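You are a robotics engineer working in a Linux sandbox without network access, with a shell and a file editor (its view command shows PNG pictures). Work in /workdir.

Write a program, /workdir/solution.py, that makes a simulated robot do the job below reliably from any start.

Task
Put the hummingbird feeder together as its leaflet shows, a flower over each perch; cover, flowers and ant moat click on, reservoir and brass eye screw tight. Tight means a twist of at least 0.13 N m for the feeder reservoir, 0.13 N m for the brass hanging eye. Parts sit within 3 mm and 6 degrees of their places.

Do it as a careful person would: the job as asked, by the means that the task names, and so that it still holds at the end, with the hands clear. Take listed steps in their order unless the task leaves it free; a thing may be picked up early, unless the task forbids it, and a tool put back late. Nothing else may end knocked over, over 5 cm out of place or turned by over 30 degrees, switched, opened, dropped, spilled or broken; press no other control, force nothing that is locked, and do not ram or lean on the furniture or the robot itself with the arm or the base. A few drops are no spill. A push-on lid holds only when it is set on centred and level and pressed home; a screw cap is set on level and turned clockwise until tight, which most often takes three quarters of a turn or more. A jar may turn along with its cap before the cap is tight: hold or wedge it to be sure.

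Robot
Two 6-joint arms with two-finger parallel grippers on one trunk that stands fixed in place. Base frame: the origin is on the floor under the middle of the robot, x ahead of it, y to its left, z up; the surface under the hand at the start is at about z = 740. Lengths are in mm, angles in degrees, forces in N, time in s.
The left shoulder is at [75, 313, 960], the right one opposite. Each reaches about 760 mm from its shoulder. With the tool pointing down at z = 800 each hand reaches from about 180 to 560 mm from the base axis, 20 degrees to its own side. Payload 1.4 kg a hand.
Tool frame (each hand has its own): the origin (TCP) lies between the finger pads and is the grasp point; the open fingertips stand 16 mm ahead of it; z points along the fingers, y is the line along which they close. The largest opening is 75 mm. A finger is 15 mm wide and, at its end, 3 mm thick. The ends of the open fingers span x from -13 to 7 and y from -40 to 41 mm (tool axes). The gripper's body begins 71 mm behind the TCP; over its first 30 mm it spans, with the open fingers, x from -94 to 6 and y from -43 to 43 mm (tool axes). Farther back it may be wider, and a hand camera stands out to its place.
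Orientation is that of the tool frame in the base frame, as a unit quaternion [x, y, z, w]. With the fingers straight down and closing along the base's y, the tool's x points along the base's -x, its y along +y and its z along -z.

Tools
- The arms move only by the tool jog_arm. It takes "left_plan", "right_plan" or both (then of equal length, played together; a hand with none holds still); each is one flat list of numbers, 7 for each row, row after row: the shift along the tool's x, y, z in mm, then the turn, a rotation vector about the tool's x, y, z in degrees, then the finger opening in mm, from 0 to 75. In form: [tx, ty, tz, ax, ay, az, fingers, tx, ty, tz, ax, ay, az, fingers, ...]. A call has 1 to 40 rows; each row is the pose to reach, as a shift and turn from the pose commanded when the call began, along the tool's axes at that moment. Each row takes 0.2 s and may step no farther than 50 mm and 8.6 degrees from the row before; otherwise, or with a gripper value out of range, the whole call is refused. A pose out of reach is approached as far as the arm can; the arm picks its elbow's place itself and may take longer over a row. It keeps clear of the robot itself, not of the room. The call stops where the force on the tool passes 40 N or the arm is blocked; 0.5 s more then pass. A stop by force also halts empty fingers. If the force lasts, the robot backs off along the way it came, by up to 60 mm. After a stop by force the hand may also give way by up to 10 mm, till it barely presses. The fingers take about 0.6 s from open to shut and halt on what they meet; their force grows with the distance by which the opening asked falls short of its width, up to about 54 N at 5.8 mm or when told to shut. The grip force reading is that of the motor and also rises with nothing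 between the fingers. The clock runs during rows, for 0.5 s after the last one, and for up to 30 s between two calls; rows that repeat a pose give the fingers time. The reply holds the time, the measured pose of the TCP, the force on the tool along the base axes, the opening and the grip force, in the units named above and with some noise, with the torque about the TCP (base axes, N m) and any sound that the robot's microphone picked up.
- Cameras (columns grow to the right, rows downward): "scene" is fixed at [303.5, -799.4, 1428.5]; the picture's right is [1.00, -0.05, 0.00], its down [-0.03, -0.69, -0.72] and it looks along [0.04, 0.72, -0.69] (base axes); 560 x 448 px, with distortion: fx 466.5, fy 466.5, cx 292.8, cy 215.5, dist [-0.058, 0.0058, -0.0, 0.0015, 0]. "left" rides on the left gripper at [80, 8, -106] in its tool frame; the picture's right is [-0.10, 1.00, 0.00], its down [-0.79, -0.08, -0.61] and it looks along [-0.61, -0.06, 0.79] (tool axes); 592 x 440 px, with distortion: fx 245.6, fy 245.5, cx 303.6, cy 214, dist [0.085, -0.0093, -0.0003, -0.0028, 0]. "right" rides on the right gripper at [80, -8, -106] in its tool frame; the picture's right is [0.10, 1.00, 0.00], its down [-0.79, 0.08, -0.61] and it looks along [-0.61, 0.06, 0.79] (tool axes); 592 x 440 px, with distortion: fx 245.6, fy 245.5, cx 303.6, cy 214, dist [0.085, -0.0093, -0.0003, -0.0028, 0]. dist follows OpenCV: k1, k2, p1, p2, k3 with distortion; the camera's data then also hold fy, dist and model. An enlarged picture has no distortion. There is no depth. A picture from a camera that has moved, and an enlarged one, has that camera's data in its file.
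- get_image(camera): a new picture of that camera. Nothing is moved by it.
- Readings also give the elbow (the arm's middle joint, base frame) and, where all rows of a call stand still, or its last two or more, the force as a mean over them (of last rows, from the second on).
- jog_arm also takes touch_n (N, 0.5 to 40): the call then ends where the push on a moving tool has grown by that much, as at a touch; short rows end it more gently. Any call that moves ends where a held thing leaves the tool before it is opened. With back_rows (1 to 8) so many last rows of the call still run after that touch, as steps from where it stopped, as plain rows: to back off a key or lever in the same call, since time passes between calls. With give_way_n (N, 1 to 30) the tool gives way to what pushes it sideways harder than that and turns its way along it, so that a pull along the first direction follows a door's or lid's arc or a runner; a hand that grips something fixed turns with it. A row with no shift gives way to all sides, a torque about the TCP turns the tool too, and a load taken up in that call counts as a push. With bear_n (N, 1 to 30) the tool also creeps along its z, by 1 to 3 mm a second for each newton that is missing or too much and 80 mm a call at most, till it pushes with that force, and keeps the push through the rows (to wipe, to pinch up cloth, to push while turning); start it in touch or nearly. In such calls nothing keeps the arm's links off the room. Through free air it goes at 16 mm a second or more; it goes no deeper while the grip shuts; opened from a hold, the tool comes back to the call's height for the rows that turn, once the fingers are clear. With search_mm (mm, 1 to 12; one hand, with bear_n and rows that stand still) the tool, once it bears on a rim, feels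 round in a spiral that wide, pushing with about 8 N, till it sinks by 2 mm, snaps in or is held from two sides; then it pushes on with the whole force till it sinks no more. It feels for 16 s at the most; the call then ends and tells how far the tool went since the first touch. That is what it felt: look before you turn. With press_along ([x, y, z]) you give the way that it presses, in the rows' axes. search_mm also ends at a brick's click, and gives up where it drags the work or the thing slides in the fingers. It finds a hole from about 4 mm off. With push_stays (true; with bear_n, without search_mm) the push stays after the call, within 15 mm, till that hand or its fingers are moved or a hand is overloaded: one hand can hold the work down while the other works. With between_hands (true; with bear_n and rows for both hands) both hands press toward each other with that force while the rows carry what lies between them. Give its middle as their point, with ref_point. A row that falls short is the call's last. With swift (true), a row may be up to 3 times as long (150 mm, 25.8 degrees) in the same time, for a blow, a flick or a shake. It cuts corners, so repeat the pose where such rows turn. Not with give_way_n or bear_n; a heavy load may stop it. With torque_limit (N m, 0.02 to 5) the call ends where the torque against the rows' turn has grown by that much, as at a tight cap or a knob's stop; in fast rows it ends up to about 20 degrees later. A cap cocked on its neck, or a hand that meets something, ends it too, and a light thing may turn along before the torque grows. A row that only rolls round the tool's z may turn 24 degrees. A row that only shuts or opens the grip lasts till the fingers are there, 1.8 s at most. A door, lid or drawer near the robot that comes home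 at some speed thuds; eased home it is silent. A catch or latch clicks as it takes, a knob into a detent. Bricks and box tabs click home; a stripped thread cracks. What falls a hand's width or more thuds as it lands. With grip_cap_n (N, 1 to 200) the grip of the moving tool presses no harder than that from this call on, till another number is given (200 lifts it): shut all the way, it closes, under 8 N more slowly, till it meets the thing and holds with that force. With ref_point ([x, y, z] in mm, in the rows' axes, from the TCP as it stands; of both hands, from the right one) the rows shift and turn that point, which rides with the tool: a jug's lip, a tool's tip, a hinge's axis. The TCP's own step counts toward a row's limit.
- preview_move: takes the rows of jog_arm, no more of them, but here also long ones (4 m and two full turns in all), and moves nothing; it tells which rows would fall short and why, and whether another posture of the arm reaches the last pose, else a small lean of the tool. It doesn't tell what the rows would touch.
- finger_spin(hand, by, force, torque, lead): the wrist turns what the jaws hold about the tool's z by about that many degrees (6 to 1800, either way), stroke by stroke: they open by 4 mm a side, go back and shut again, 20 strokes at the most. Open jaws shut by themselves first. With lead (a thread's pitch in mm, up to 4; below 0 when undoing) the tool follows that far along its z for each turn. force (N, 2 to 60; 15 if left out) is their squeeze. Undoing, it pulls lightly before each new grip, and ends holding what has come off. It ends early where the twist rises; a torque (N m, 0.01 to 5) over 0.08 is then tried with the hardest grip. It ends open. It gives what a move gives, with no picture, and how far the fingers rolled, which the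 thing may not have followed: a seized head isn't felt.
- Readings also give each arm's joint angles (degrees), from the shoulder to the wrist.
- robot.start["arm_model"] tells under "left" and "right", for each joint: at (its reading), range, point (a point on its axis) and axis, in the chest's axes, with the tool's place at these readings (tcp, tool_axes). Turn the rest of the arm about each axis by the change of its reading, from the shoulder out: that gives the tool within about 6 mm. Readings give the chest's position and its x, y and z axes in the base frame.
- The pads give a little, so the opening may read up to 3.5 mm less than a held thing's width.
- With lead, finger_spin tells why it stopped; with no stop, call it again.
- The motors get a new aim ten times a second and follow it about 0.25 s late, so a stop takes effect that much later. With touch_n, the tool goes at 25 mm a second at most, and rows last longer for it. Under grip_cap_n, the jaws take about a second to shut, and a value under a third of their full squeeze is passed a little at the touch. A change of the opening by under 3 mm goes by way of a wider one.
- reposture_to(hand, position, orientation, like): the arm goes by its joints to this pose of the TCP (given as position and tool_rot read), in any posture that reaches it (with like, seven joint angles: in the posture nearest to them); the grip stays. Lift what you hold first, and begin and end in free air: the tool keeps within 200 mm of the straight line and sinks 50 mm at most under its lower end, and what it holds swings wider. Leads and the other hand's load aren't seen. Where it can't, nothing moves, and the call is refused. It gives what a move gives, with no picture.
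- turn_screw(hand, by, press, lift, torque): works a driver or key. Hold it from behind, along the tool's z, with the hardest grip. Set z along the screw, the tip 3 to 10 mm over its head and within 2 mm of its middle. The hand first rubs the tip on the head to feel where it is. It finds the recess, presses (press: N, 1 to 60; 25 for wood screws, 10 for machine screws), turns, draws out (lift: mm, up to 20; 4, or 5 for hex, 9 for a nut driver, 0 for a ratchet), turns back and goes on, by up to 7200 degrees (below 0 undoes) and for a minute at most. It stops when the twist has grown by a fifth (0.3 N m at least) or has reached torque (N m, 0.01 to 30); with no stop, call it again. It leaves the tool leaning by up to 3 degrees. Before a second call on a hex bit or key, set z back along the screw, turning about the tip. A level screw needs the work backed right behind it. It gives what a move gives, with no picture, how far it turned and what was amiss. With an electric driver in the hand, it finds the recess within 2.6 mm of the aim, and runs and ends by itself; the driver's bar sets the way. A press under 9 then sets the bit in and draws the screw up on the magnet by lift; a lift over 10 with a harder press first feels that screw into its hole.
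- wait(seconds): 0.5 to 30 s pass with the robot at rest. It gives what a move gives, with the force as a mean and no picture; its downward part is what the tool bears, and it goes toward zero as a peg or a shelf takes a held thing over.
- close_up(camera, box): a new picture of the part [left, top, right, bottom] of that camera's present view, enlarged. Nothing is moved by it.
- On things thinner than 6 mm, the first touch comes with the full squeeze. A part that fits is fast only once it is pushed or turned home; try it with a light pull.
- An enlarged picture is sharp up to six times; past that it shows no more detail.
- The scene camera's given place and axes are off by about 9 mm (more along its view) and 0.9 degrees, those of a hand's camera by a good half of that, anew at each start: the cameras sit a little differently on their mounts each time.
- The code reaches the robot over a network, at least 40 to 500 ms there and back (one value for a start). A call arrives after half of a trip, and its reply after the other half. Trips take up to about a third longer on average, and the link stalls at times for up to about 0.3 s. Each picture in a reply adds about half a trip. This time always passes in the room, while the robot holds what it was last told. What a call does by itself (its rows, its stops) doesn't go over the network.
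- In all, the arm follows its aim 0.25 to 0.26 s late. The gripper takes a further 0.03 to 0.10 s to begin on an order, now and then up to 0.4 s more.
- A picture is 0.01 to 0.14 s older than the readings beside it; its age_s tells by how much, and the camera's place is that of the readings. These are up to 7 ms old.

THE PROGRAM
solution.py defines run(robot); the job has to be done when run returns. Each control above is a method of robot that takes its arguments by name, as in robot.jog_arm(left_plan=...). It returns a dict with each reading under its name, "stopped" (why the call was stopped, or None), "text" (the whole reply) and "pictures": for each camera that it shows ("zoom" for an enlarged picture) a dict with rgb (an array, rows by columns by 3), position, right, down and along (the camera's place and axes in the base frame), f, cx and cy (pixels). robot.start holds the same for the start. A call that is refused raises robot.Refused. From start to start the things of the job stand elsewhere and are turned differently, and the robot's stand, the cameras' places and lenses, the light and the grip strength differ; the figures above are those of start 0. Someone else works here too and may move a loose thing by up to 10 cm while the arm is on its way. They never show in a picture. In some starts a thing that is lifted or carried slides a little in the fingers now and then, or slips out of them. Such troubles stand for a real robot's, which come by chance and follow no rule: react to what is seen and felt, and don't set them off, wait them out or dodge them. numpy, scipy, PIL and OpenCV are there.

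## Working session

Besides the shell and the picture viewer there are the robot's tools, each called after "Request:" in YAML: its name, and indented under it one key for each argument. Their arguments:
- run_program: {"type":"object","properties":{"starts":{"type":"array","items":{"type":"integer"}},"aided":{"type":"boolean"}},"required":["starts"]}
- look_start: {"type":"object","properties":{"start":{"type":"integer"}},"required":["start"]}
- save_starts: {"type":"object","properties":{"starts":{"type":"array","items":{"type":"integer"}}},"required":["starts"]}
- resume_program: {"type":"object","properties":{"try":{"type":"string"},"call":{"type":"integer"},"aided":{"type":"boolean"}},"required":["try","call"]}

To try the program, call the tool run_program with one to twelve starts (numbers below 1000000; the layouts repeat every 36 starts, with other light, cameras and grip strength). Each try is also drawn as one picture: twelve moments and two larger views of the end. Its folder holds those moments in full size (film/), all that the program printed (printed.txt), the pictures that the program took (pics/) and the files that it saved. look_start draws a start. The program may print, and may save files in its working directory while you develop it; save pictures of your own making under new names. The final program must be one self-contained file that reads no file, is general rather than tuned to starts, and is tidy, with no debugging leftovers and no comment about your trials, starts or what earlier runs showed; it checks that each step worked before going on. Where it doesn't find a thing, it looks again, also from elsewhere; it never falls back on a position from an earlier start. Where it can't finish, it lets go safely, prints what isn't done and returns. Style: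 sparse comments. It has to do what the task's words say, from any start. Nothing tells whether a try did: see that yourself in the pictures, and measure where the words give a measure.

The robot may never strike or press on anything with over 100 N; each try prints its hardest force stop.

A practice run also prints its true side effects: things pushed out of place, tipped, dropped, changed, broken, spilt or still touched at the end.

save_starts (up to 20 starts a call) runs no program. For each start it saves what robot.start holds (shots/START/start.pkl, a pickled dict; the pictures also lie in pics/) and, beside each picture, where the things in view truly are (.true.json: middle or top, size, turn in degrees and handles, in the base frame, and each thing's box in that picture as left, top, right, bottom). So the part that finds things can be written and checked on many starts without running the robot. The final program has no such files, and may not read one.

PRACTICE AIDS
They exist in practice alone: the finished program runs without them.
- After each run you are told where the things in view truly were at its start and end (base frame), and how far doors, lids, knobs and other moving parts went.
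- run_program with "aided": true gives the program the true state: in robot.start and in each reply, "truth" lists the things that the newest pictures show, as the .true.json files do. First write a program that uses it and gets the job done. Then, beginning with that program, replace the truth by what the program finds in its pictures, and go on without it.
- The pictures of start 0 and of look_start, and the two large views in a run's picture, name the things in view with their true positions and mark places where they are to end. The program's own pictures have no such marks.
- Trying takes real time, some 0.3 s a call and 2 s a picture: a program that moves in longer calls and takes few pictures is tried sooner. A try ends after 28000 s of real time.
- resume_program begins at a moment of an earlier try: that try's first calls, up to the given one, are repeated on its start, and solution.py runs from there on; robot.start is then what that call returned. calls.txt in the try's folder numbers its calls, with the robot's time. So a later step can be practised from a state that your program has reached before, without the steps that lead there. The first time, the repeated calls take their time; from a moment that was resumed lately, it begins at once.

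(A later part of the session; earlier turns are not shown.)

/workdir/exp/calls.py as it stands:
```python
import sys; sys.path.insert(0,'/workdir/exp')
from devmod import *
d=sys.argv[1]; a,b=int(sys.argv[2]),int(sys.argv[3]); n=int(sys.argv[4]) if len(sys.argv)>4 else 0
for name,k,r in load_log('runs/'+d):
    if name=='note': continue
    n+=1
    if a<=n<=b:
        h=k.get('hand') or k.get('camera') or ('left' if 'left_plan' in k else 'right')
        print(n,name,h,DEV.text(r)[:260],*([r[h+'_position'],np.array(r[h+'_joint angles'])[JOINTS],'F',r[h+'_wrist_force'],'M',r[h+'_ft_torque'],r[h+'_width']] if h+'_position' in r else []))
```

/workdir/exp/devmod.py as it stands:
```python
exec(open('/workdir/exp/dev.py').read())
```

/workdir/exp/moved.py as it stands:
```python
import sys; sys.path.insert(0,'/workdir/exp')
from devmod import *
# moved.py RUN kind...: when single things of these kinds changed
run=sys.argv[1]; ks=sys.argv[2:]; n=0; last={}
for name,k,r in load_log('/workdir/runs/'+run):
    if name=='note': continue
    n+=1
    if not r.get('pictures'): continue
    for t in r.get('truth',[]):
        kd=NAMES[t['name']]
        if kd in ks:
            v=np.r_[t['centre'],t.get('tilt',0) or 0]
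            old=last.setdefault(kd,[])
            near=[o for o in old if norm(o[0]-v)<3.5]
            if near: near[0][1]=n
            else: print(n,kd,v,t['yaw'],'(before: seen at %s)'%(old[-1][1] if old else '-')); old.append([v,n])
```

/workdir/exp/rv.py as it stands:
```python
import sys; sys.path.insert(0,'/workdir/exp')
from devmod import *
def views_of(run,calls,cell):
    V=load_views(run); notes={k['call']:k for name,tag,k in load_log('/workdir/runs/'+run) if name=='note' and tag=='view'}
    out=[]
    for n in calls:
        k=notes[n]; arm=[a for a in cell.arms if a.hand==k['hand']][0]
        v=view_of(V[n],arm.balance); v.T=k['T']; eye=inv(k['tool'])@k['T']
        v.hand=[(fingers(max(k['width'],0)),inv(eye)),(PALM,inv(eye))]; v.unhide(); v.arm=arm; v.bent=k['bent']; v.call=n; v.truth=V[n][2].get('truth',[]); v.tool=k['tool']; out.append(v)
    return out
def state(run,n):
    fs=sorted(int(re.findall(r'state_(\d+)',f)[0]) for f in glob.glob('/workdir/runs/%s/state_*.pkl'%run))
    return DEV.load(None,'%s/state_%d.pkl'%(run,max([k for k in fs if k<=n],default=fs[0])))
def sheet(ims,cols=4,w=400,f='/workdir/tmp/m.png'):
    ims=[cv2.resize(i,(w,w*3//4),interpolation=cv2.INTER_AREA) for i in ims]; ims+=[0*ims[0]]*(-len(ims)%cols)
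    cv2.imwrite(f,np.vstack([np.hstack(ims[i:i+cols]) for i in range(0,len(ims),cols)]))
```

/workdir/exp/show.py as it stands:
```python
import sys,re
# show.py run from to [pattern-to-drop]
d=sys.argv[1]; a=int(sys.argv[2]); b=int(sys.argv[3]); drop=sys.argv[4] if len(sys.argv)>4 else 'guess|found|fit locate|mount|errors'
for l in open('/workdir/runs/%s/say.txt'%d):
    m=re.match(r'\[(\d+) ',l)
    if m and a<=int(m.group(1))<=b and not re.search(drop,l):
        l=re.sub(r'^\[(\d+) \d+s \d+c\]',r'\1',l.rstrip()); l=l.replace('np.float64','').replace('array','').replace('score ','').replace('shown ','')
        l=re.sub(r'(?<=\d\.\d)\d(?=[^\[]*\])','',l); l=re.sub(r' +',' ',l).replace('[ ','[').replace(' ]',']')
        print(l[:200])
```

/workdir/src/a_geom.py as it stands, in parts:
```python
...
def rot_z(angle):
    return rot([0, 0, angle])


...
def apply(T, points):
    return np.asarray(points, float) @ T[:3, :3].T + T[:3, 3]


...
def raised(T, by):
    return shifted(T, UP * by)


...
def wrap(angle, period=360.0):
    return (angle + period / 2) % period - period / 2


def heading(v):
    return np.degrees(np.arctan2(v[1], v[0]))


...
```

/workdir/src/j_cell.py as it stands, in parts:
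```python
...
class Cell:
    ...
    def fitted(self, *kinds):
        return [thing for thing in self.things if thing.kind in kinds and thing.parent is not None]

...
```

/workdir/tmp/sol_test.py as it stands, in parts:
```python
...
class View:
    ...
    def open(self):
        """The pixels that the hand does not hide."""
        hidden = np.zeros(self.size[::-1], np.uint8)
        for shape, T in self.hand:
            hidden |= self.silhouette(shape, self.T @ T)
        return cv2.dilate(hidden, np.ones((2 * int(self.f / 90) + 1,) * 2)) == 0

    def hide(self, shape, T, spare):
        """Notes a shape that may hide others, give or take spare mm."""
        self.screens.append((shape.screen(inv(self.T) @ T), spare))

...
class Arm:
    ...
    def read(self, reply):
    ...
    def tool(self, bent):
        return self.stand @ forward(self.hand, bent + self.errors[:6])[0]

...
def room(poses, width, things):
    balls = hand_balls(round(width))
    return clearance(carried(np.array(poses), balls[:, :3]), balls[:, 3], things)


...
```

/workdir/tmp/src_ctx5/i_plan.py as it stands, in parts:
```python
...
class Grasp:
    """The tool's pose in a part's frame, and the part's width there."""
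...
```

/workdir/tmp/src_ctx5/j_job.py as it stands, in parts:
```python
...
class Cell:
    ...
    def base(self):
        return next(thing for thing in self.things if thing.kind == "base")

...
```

```bash
cd /workdir; cat > tmp/s6.py <<'E'
exec(open('/workdir/exp/rv.py').read())
np.set_printoptions(precision=1,suppress=True,linewidth=200)
mid=SHAPES['perch'].middle
for run,n in (('047_start45',345),('047_start47',347),('047_start47',770),('047_start47',1027),('047_start49',350),('047_start49',722),('047_start50',357),('047_start55',428),('047_start55',779)):
    c=state(run,n); ks=[int(os.path.basename(f).split('_')[0]) for f in glob.glob('/workdir/runs/%s/dbg/*_track*'%run)]
    ks=sorted(k for k in ks if n-110<k<n)[-9:]; base=c.base; errs=[]
    for v in views_of(run,ks,c):
        arm=v.arm; part=arm.load; PT=v.tool@part.pose
        v.hide(part.shape,PT,1.5)
        for o in c.fitted('perch'): v.hide(o.shape,o.T,1.5)
        f=fit([v],base.shape,base.T@base.bias,4,(4,4,.02,.02,.02,4)); BT=f.T@inv(base.bias)
        rel=inv(BT)@PT; seat=min(SEATS['perch'][1],key=lambda s:norm((s-rel)[:3,3])); rel=inv(seat)@rel
        B=[t for t in v.truth if t['name']=='feeder base'][0]
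        t=min([t for t in v.truth if NAMES[t['name']]=='perch'],key=lambda t:norm(t['centre']-apply(PT,mid)))
        d=np.array(t['centre'])-B['centre']; ang=B['yaw']+90*round((heading(d)-B['yaw'])/90)
        true=rot_z(-ang)@d-(69,0,2.5)
        errs.append(np.r_[true-apply(rel,mid),wrap(t['yaw']-ang,360)-heading(rel[:,0]),wrap(t['yaw']-ang,360),t['tilt'],np.degrees(np.arccos(min(rel[2,2],1)))])
    g=Grasp(inv(part.pose),0,arm.width+1,0); others=[o for o in c.things if o.root is base]
    rooms=[room([raised(base.T@seat,h)@g.T],14,others) for h in (11.5,8,4,0)]
    print(run[9:],n,'err',np.mean(errs,0),'sd',np.std(errs,0)[:3],'room',np.array(rooms),'tcp',g.T[:3,3],'cam',apply(g.T,(80,0,-106)),'bias',gap(np.eye(4),base.bias))
E
python3 tmp/s6.py
```

```text
45 345 err [-0.9 -0.7  0.1 -1.8 -1.9  0.6  0.5] sd [0.4 0.4 0.3] room [0.4 0.4 0.4 0.4] tcp [-2.1 -1.7 17.6] cam [-80.8   0.  124.6] bias [-0.   0.1 -0.2  0.1  0.  -0. ]
47 347 err [-0.7  1.  -0.7  1.1  0.9  0.9  0.5] sd [0.3 0.4 0.5] room [4.2 3.7 3.7 3.7] tcp [ 1.3 -0.9 19.7] cam [-78.   -2.8 126.2] bias [-0.   0.1 -0.1  0.2  0.1  0. ]
47 770 err [-9.3  0.1 -1.2 -0.6  0.1  2.   1.1] sd [6.4 2.  0.4] room [7.9 6.  4.  1.4] tcp [10.5  0.7 17.1] cam [107.7   0.3 107.7] bias [ 0.   0.   0.4  0.6 -0.1 -0. ]
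47 1027 err [-2.  -0.3 -1.9 -0.1  0.   2.6  1.1] sd [0.2 0.4 0.3] room [7.3 5.4 2.5 2.3] tcp [ 8.2  0.5 19.7] cam [ 92.6  -0.2 122.2] bias [ 0.   0.4 -0.   0.6 -0.1 -0. ]
49 350 err [-0.6  0.4 -0.3  0.9  0.9  0.9  0.9] sd [0.3 1.  0.3] room [0.3 0.3 0.3 0.3] tcp [-2.3  0.5 17.9] cam [-80.9  -1.9 124.9] bias [-0.  -0.1  0.2 -0.1 -0.  -0. ]
49 722 err [-0.3 -0.1 -1.6 -0.9 -1.   1.4  1.1] sd [0.3 0.4 0.3] room [2.4 2.4 2.4 1.8] tcp [-0.2  0.3 17.7] cam [-81.2   1.5 122.9] bias [-0.   0.1 -0.   0.2  0.  -0. ]
50 357 err [-3.5 -0.6 -1.3 -0.9 -1.1  3.9  2.5] sd [0.5 0.4 0.3] room [10.7  8.9  7.4  4.8] tcp [10.8 -1.1 22.9] cam [107.8   0.4 113.7] bias [ 0.1  0.6 -0.1  1.3  0.   0.1]
55 428 err [-11.3   0.6  -0.7  -1.   -0.3   0.6   0.8] sd [5.9 0.4 0.4] room [10.5  8.4  5.3  1.7] tcp [13.8  0.1 16.8] cam [109.7  -1.  108.7] bias [ 1.  -0.   0.  -0.1 -1.3  0. ]
55 779 err [-5.9 -3.4 -2.5 -2.1  0.5  4.1  2.5] sd [2.4 3.7 0.3] room [8.1 6.5 6.  2.9] tcp [10.3 -0.2 19.4] cam [122.3  -1.   90.7] bias [ 0.1  0.1  0.3  0.2  0.3 -0.1]
```

```bash
cd /workdir; python3 exp/moved.py 047_start49 stand; python3 exp/moved.py 047_start49 reservoir | head -5;  python3 exp/show.py 047_start40 750 820 'guess|found|mount|errors|shows|seated' | cut -c1-150 | tail -22; python3 exp/moved.py 047_start40 reservoir | head -8
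```

```text
6 stand [585. 250. 748.   0.] -90.0 (before: seen at -)
1140 stand [588. 280. 748.   0.] -116.0 (before: seen at 1118)
6 reservoir [381. 121. 802.   0.] 164.0 (before: seen at -)
412 reservoir [378. 124. 841.   1.] 164.0 (before: seen at 409)
415 reservoir [364. 299. 833.   1.] -134.0 (before: seen at 412)
424 reservoir [364. 294. 802.   0.] -134.0 (before: seen at 415)
1403 reservoir [360. 293. 842.   2.] -134.0 (before: seen at 1400)
750 fit reservoir 0.79 1.00 [1.7 0.6 0.2 0.4 -0.3 2.3]
752 at grasp [0. -0.0 -0.3 0.2 0.1 -0.0]
754 gripped 54.3 of 56.0
756 fit held reservoir 0.84 0.86 [0.3 -0.7 -0.2 0.5 0.5 0.0]
758 TROUBLE the reservoir slipped out of the fingers call:38 < steer:130 < rest:218 < enter:102 < fit_part:167 < step:375
798 fit locate base 0.96 0.67 [1.5 1.1 -0.7 0.1 -0.3 0.3]
799 fit base 0.90 0.69 [0.3 -0.0 -0.3 0.1 -0.1 0.]
800 ===== reservoir
803 fit locate reservoir 0.33 0.85 [65.2 131.5 5.0 -0.4 -0.8 179.6]
803 plan reservoir [334. 148. 772.] tilt 91 cost 18.4 left lean -60 w 56 open 75 tool 32 > 60 VIA [365. 445.]
806 fit reservoir 0.17 0.88 [5.1 1.8 -0.1 -0.0 0.0 0.8]
807 fit locate reservoir 0.80 1.00 [-52.0 -134.2 -3.5 147.5 -60.0 -79.4]
807 plan reservoir [331. 126. 775.] tilt 85 cost 15.5 left lean 50 w 56 open 75 tool 37 > 50
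812 fit reservoir 0.40 0.82 [-2.8 -0.5 -0.6 0.3 -0.0 -1.2]
813 fit locate reservoir 0.29 0.74 [3.6 14.7 -1.6 1.6 -0.5 -0.6]
813 TROUBLE the reservoir is not where it was locate:158 < sight:92 < fetch:137 < fit_part:163 < step:375 < assemble:414
6 reservoir [477. 420. 802.   0.] 54.0 (before: seen at -)
756 reservoir [475. 419. 841.   2.] 54.0 (before: seen at 753)
766 reservoir [328. 119. 771.  80.] -21.0 (before: seen at 756)
1006 reservoir [326. 119. 813.  80.] -20.0 (before: seen at 1003)
1010 reservoir [379. 225. 875.   3.] 168.0 (before: seen at 1006)
1014 reservoir [379. 222. 857.   1.] 169.0 (before: seen at 1011)
1025 reservoir [378. 221. 849.   0.] 155.0 (before: seen at 1014)
1046 reservoir [378. 219. 846.   0.] 89.0 (before: seen at 1038)
```

```bash
cd /workdir; python3 exp/show.py 047_start49 1100 1142 'guess|found|mount|errors|shows|seated' | cut -c1-150; python3 exp/calls.py 047_start49 1118 1140 | grep -v close_up | cut -c1-125; python3 exp/show.py 047_start40 814 1010 'guess|found|mount|errors|shows|seated|base' | cut -c1-150; cat src/h_find.py | sed -n 1,60p
```

```text
1109 peck flower [0. 0.] rise -0.0 [0.9 1.3 4.3] [0.5 0.9 3.1] [-0.1 0.0 -0.7] [-0.2 -0.0 -2.3] [-0.3 -0.1 -2.5] [-0.9 -0.8 -4.5] F [1.9 0.8 7.]
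1110 down [-0.4 -0.3 4.7 0.2 0.1 -0.1] [-0.6 -0.6 6.7]
1111 HEARD snap
1111 push 12 [-0.9 -0.9 -0.1 0.0 0.2 -0.1] [1.4 1.8 13.5] 1
1117 fit base 0.78 0.79 [0.5 0.6 0.6 -0.1 0.2 0.0]
1118 ===== flower
1122 fit locate flower 0.93 1.00 [0.2 3.3 2.1 -0.2 -0.3 13.3]
1123 fit locate eye 0.96 1.00 [-0.9 1.2 1.4 0.2 -0.1 -0.6]
1123 plan flower [645. -40. 751.] tilt 0 cost 25.5 left lean -50 w 27 open 49 tool 50 > 50 VIA [470. 265.]
1128 fit flower 0.93 1.00 [-1.9 -2.6 -1.0 -0.1 0.2 -0.4]
1130 fit flower 0.89 1.00 [0.7 1.6 -0.8 -0.1 0.1 0.0]
1132 at grasp [-0.1 0.2 -0.6 0.1 0.2 -0.0]
1134 gripped 24.0 of 27.0
1136 fit held flower 0.93 0.75 [-1.1 -0.4 0.4 0.1 -0.9 0.0]
1140 fit held flower 0.95 0.75 [-0.2 -0.0 0.6 0.2 -0.0 -0.2]
1142 set down flower [470. 265.] [-1.4 -0.9 1.0 -0.3 0.2 0.0] [0.3 0.1 1.6]
1119 reposture_to right  [604.4, -46.5, 839.3] [ 30.3  60.7  50.8  42.   94.2 -78.5] F [-3.5, -3.3, -0.2] M [0.0, 0.08, -0.02
1120 reposture_to right  [600.7, -39.5, 790.7] [ 31.   64.1  55.6  34.6  94.2 -82.3] F [0.1, 0.9, 0.0] M [-0.06, -0.06, 0.0] 
1121 jog_arm right  [602.8, -37.7, 788.7] [ 31.1  64.2  56.   33.3  94.2 -82.3] F [0.4, 0.2, 0.5] M [-0.04, 0.05, -0.01] 74.6
1124 reposture_to right  [282.2, -478.1, 992.6] [-33.3  12.2  88.6  81.   90.9 -33.3] F [0.3, -0.6, 0.3] M [-0.04, -0.01, 0.0
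1125 jog_arm left  [277.7, 486.4, 994.3] [-35.3   7.7  92.7  76.2  90.5 -34.9] F [1.1, 0.2, 0.2] M [0.03, -0.03, 0.01] 48.9
1126 reposture_to left  [579.5, -38.8, 801.6] [32.7 56.5 74.9 -1.6 88.2 -1. ] F [-4.5, 0.5, 0.2] M [0.09, -0.05, -0.01] 48.9
1127 jog_arm left  [598.1, -29.4, 812.7] [31.  56.5 74.1 -3.8 88.2  0. ] F [-3.2, 1.3, 0.8] M [0.05, 0.02, -0.04] 48.9
1129 jog_arm left  [619.5, -37.7, 798.2] [30.8 63.3 64.4 -1.2 88.7  0.3] F [-4.2, 2.4, 0.9] M [-0.02, -0.01, -0.07] 48.9
1131 jog_arm left  [637.3, -46.4, 782.6] [30.6 70.4 54.1  1.6 88.8  0.2] F [-4.4, 1.2, 0.9] M [-0.04, -0.01, -0.02] 48.9
1132 jog_arm left  [637.1, -45.9, 780.3] [30.7 70.6 54.2  1.2 89.   0.3] F [1.4, -1.5, 0.9] M [0.03, 0.08, -0.03] 48.9
1134 jog_arm left  [636.5, -44.9, 778.0] [30.6 70.6 54.7  0.7 89.   0.2] F [1.4, -1.0, -0.3] M [-0.03, 0.07, -0.05] 24.0
1135 jog_arm left  [633.0, -41.7, 807.8] [30.5 66.7 54.4  6.4 88.9  0.2] F [0.0, 0.0, -1.4] M [-0.05, -0.02, -0.07] 24.0
1137 reposture_to left  [633.9, -42.4, 844.3] [30.5 63.7 52.1 11.4 88.8  0.1] F [0.0, 0.9, -0.6] M [0.02, -0.02, -0.02] 24.0
1138 reposture_to left  [467.2, 277.6, 795.2] [-10.3  36.4 107.2  26.9  41.8 -78. ] F [1.7, 0.8, -0.9] M [0.04, -0.02, 0.02] 
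1139 jog_arm left  [465.1, 275.1, 795.9] [-10.4  36.4 107.4  28.   40.8 -81.3] F [2.2, 1.2, -1.2] M [0.01, -0.03, 0.01] 24.0
852 ===== reservoir
855 fit locate reservoir 0.80 1.00 [-0.3 -1.7 -0.7 1.8 -0.9 0.3]
855 plan reservoir [330. 124. 776.] tilt 83 cost 14.3 left lean 40 w 56 open 75 tool 44 > 40
858 fit reservoir 0.30 0.72 [-2.6 7.3 -1.9 0.1 -0.0 -2.8]
859 fit locate reservoir 0.24 0.69 [7.8 25.0 -1.7 1.1 -0.1 -0.0]
859 TROUBLE the reservoir is not where it was locate:158 < sight:92 < fetch:137 < fit_part:163 < step:375 < assemble:414
898 ===== reservoir
901 fit locate reservoir 0.89 1.00 [0.8 4.4 -4.0 2.3 1.0 -0.5]
901 plan reservoir [332. 128. 775.] tilt 81 cost 12.3 left lean 40 w 56 open 75 tool 42 > 40
904 fit reservoir 0.34 0.72 [2.8 8.8 -0.6 0.2 -0.1 0.2]
905 fit locate reservoir 0.50 0.74 [-0.5 -1.5 -3.0 0.6 -0.7 -0.0]
905 TROUBLE the reservoir is not where it was locate:158 < sight:92 < fetch:137 < fit_part:163 < step:375 < assemble:414
944 ===== reservoir
947 fit locate reservoir 0.89 0.94 [1.5 -0.5 -1.1 -0.0 -1.1 0.1]
947 plan reservoir [333. 127. 774.] tilt 81 cost 12.1 left lean 40 w 56 open 75 tool 42 > 40
950 fit reservoir 0.47 0.76 [-2.9 -1.3 -2.2 0.6 -0.2 -0.4]
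951 fit locate reservoir 0.48 0.76 [-2.7 -1.1 -2.1 0.5 -0.3 -0.4]
951 TROUBLE the reservoir is not where it was locate:158 < sight:92 < fetch:137 < fit_part:163 < step:375 < assemble:414
990 ===== reservoir
993 fit locate reservoir 0.77 1.00 [-1.8 -3.5 2.5 -2.6 -0.1 -1.3]
993 plan reservoir [333. 124. 774.] tilt 83 cost 15.2 left lean 50 w 56 open 65 tool 33 > 50
997 fit reservoir 0.66 0.83 [1.5 1.6 -3.5 2.6 -0.6 1.1]
1000 fit reservoir 0.71 0.84 [-0.5 -0.3 -0.1 0.1 0.0 -0.0]
1002 at grasp [-0.8 -0.2 -0.0 -0.1 0.6 -0.1]
1004 gripped 54.5 of 56.0
1006 fit held reservoir 0.74 0.89 [-2.1 0. -0.3 0.0 -0.8 0.0]
1010 fit held reservoir 0.74 0.89 [-0.3 0.1 -0.0 0.1 -0.1 -0.1]
# ---------------------------------------------------------------- finding things

# How each part may lie on the table, and how it may be propped up: then with the height of its origin.
RESTS = {
    "base": [np.eye(3)],
    "cover": [np.eye(3)],
    "perch": [rot_y(23), rot_y(-8) @ rot_x(180), rot_y(-90), rot_x(90) @ rot_z(12), rot_x(-90) @ rot_z(-12)],
    "flower": [np.eye(3), rot_x(180), rot_y(60), rot_y(60) @ rot_z(30)],
    "gasket": [np.eye(3)],
    "reservoir": [np.eye(3), rot_y(90)],
    "moat": [np.eye(3), rot_y(62), rot_y(80), rot_y(162)],
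    "eye": [np.eye(3), rot_x(104), rot_x(-104)],
}
PROPPED = {"perch": [(np.eye(3), 13.0), (rot_y(43), 22.5)], "flower": [(np.eye(3), 6.5)]}
MAP_STEP = 4.0
MAP = np.stack(np.meshgrid(np.arange(80, 1000, MAP_STEP), np.arange(-780, 780, MAP_STEP), TABLE, indexing="ij"), -1)[:, :, 0]


def resting(kind, rest, yaw, height=None):
    """The pose of a part that lies with its middle over the origin."""
    shape, R = SHAPES[kind], rot_z(yaw) @ rest
    return pose(R, np.r_[-(R @ shape.middle)[:2], TABLE + (height or -(shape.shell @ rest[2]).min())])


@functools.lru_cache(None)
def resting_poses(kind):
    poses = []
    for rest, height in [(rest, None) for rest in RESTS[kind]] + PROPPED.get(kind, []):
        period = SYMMETRY[kind] if abs(rest[2, 2]) > 0.999 else 360
        poses += [resting(kind, rest, yaw, height) for yaw in range(0, max(period, 1), 15 if SYMMETRY[kind] >= 90 else 20)]
    return np.array(poses)


@functools.lru_cache(None)
def surface_points(shape, n=4000):
    """Points spread evenly over a shape's surface."""
    A, B, C = shape.V[shape.F].transpose(1, 0, 2)
    area = np.cumsum(norm(np.cross(B - A, C - A), axis=1))
    k = np.searchsorted(area, (np.arange(n) + 0.5) / n * area[-1])
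    u, v = np.sqrt(np.arange(n) * 0.754878 % 1)[:, None], (np.arange(n) * 0.569840 % 1)[:, None]
    return (A[k] * (1 - u) + B[k] * u * (1 - v) + C[k] * u * v).astype(np.float32)


def around(view, share):
    return np.ones((2 * int(view.f * share / 2) + 1,) * 2)


def blobs(view, colour, valid):
    """Masks of the patches of one colour."""
    green = view.rgb[..., 1]
    mask = (likeness(view.rgb, colour) > 0.5) & valid
    if colour == "black":
        mask &= green < 0.5 * cv2.morphologyEx(green, cv2.MORPH_CLOSE, around(view, 0.15))
    if colour in ("yellow", "brass"):
        purity = cv2.blur(strength(view.rgb, colour), (3, 3))
        mask &= purity > 0.5 * cv2.dilate(purity, around(view, 0.15))
    if colour == "brass":
        mask &= cv2.morphologyEx(purity, cv2.MORPH_TOPHAT, around(view, 0.15)) > 0.15
        ridges = cv2.morphologyEx(strength(view.rgb, colour), cv2.MORPH_TOPHAT, np.ones((6, 6)))
        wires = valid & (ridges > np.maximum(0.4 * cv2.dilate(ridges, None), 0.08))
```

```bash
cd /workdir; cp -r src tmp/src_047; cat exp/dev.py | sed -n 5,50p | cut -c1-200; cat exp/ed.py; cat tmp/p2.py | head -30; grep -n "clearance(" src/*.py; grep -n "\.source" src/*.py
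```

```text
class _Dev:
    n=0; t=0; f=None; truth={}
    def log(s,name,k,r):
        s.n+=1; s.t=r.get('time',s.t)
        if s.f is None: s.f=open('log.pkl','wb')
        if r.get('heard'): s.say('HEARD',r['heard'])
        if r.get('pictures'):
            for t in r.get('truth',[]): s.seen[t['name'],tuple(t['centre'])]=thing_of(t)
        q=dict(r); q['pictures']={c:{a:b for a,b in p.items() if a!='rgb'} for c,p in r.get('pictures',{}).items()}
        pickle.dump((name,k,q),s.f); s.f.flush()
    def note(s,tag,**k):
        if s.f: pickle.dump(('note',tag,k),s.f); s.f.flush()
    def settle(s,arm,i,miss): s.note('settle',i=i,miss=miss,q=arm.q,aim=arm.aim,hand=arm.hand)
    def text(s,r): return ' | '.join(l for l in r['text'].split('\n') if not l.startswith(('left_','right_','chest','time','right joints','left joints')))
    quiet=False
    def route(s,arm,spare,ends,n):
        if spare<0 or ends<5: s.say('route',arm.hand,'spare %.1f ends %.1f stops %d'%(spare,ends,n))
    def fit(s,view,shape,T0,found,tag,quiet=False):
        if not (quiet or s.quiet): s.say('fit',tag,'score %.2f shown %.2f'%(found.score,found.shown),gap(T0,found.T))
        os.makedirs('dbg',exist_ok=True); cv2.imwrite('dbg/%03d_%s.jpg'%(view.call,tag.replace(' ','_')),draw(view,shape,found.T,txt='%d %s %.2f'%(view.call,tag,found.score)))
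    def view(s,v): v.call=s.n; s.note('view',call=s.n,T=v.T,bent=v.bent,hand=v.arm.hand,tool=v.arm.T,width=v.arm.width)
    def save(s,cell,name='state'):
        r=cell.robot; cell.robot=None; cs=[a.call for a in cell.arms]
        for a in cell.arms: a.call=None
        pickle.dump((s.n,cell),open('%s_%d.pkl'%(name,s.n),'wb')); cell.robot=r
        for a,c in zip(cell.arms,cs): a.call=c
    def load(s,robot,f):
        s.n,cell=pickle.load(open('/workdir/runs/'+f,'rb')); cell.robot=robot
        for a in cell.arms: a.call=cell.call; a.__dict__.setdefault('failures',[])
        cell.__dict__.setdefault('tried',[])
        for t in cell.things: [t.__dict__.setdefault(k,v) for k,v in (('looks',0),('misses',0),('pressed',False),('bias',np.eye(4)))]
        return cell
    out=None
    def say(s,*a): print('[%d %.0fs %.0fc]'%(s.n,s.t,time.process_time()),*a,file=s.out or sys.stdout,flush=True)
    def plan(s,part,p,via): s.say('plan',part.kind,part.middle.round(),'tilt %.0f'%angle_between(part.T[:3,2],UP),'cost %.1f'%p.cost,p.arm.hand,'lean',p.grasp.lean,'w',p.grasp.width,'open',p.opening,'
    def survey(s,c):
        out=[]
        for t in c.things:
            u=[x for x in s.seen.values() if x.kind==t.kind]
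            if u and not t.parent: m=lambda x: x.middle if x.shape else x.T[:3,3]; out.append('%s %.0f'%(t.kind[:3],min(norm(m(t)-m(x)) for x in u)))
        s.say('survey errors',' '.join(out)); s.save(c)
    def trouble(s,c,t):
        import traceback; s.say('TROUBLE',t,' < '.join('%s:%d'%(x.name,x.lineno) for x in traceback.extract_tb(t.__traceback__)[::-1][:6])); s.save(c)
    seen={}
DEV=_Dev()
for _f in sorted(glob.glob('/workdir/src/*.py')): exec(compile(open(_f).read(),_f,'exec'))
def sub(f,a,b,n=1):
    f='/workdir/'+f if not f.startswith('/') else f
    s=open(f).read(); assert s.count(a)>=1,('missing',f,a); assert n==0 or s.count(a)==n,('count',s.count(a),a); open(f,'w').write(s.replace(a,b))
def cut(f,a,b,new):
    """replaces from the start of a up to (not including) b"""
    f='/workdir/'+f; s=open(f).read(); i=s.index(a); j=s.index(b,i+1) if b else len(s); open(f,'w').write(s[:i]+new+s[j:])
import sys; sys.path.insert(0,'/workdir/exp')
from lays import *
class R: start=pickle.load(open('/workdir/shots/0/start.pkl','rb')); Refused=KeyError
class Tb:
    def __init__(s,things): s.edge=min([t.middle[0]-t.shape.radius for t in things if t.shape])-15
    def margin(s,p): return np.minimum(p[...,0]-s.edge,640-np.abs(p[...,1]))
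class Sim(Job):
    def examine(s,t): t.examined=True
    def fetch(s,part,goals):
        for _ in range(6):
            p,via=s.plan(part,goals); s.moves+=1; s.worst=max(s.worst,angle_between((p.goal@p.grasp.T)[:3,2],-UP)*(not via))
            if not via: s.part=part; return p.arm,p.goal
            T=p.goal
            if part.kind=='perch' and T[2,2]>.8: T=shifted(resting('perch',RESTS['perch'][0],heading(T[:,0])),np.r_[apply(T,part.shape.middle)[:2],0])
            part.put(T)
        raise Trouble('loop')
    def set_down(s,arm,goal): s.part.put(goal)
    def enter(s,arm,parent,seat): raise StopIteration((parent,seat))
    def fit_part(s,kind):
        try: Job.fit_part(s,kind)
        except StopIteration as e:
            p=s.part; p.parent,p.pose=e.args[0]; p.firm=True
            if kind=='cover': s.seat_cover(p,0)
            if kind in THREADS:
                holds=[g for g in grasps(kind) if g.lean==-10 and not g.cost]
                DEV.say('span',max(s.span(a,p.T,p.T@g.T) for a in s.arms for g in holds))
def make(n):
    c=Sim(R); ts=[]
    for t in layout(n):
        u=thing_of(t); k=u.kind
src/i_plan.py:29:def clearance(points, radii, things):
src/i_plan.py:44:    return clearance(carried(np.array(poses), balls[:, :3]), balls[:, 3], things)
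src/i_plan.py:126:        return min(clearance(carried(arm.stand @ T, balls[:, :3]), balls[:, 3], things), clearance(forearm, 52, things))
src/g_world.py:10:        self.source, self.bias = T, np.eye(4)
src/k_hands.py:38:        at, part.source = part.T @ grasp.T, part.T
src/k_hands.py:160:        self.set_down(arm, raised(part.source, 4) if goal is None else goal)
```

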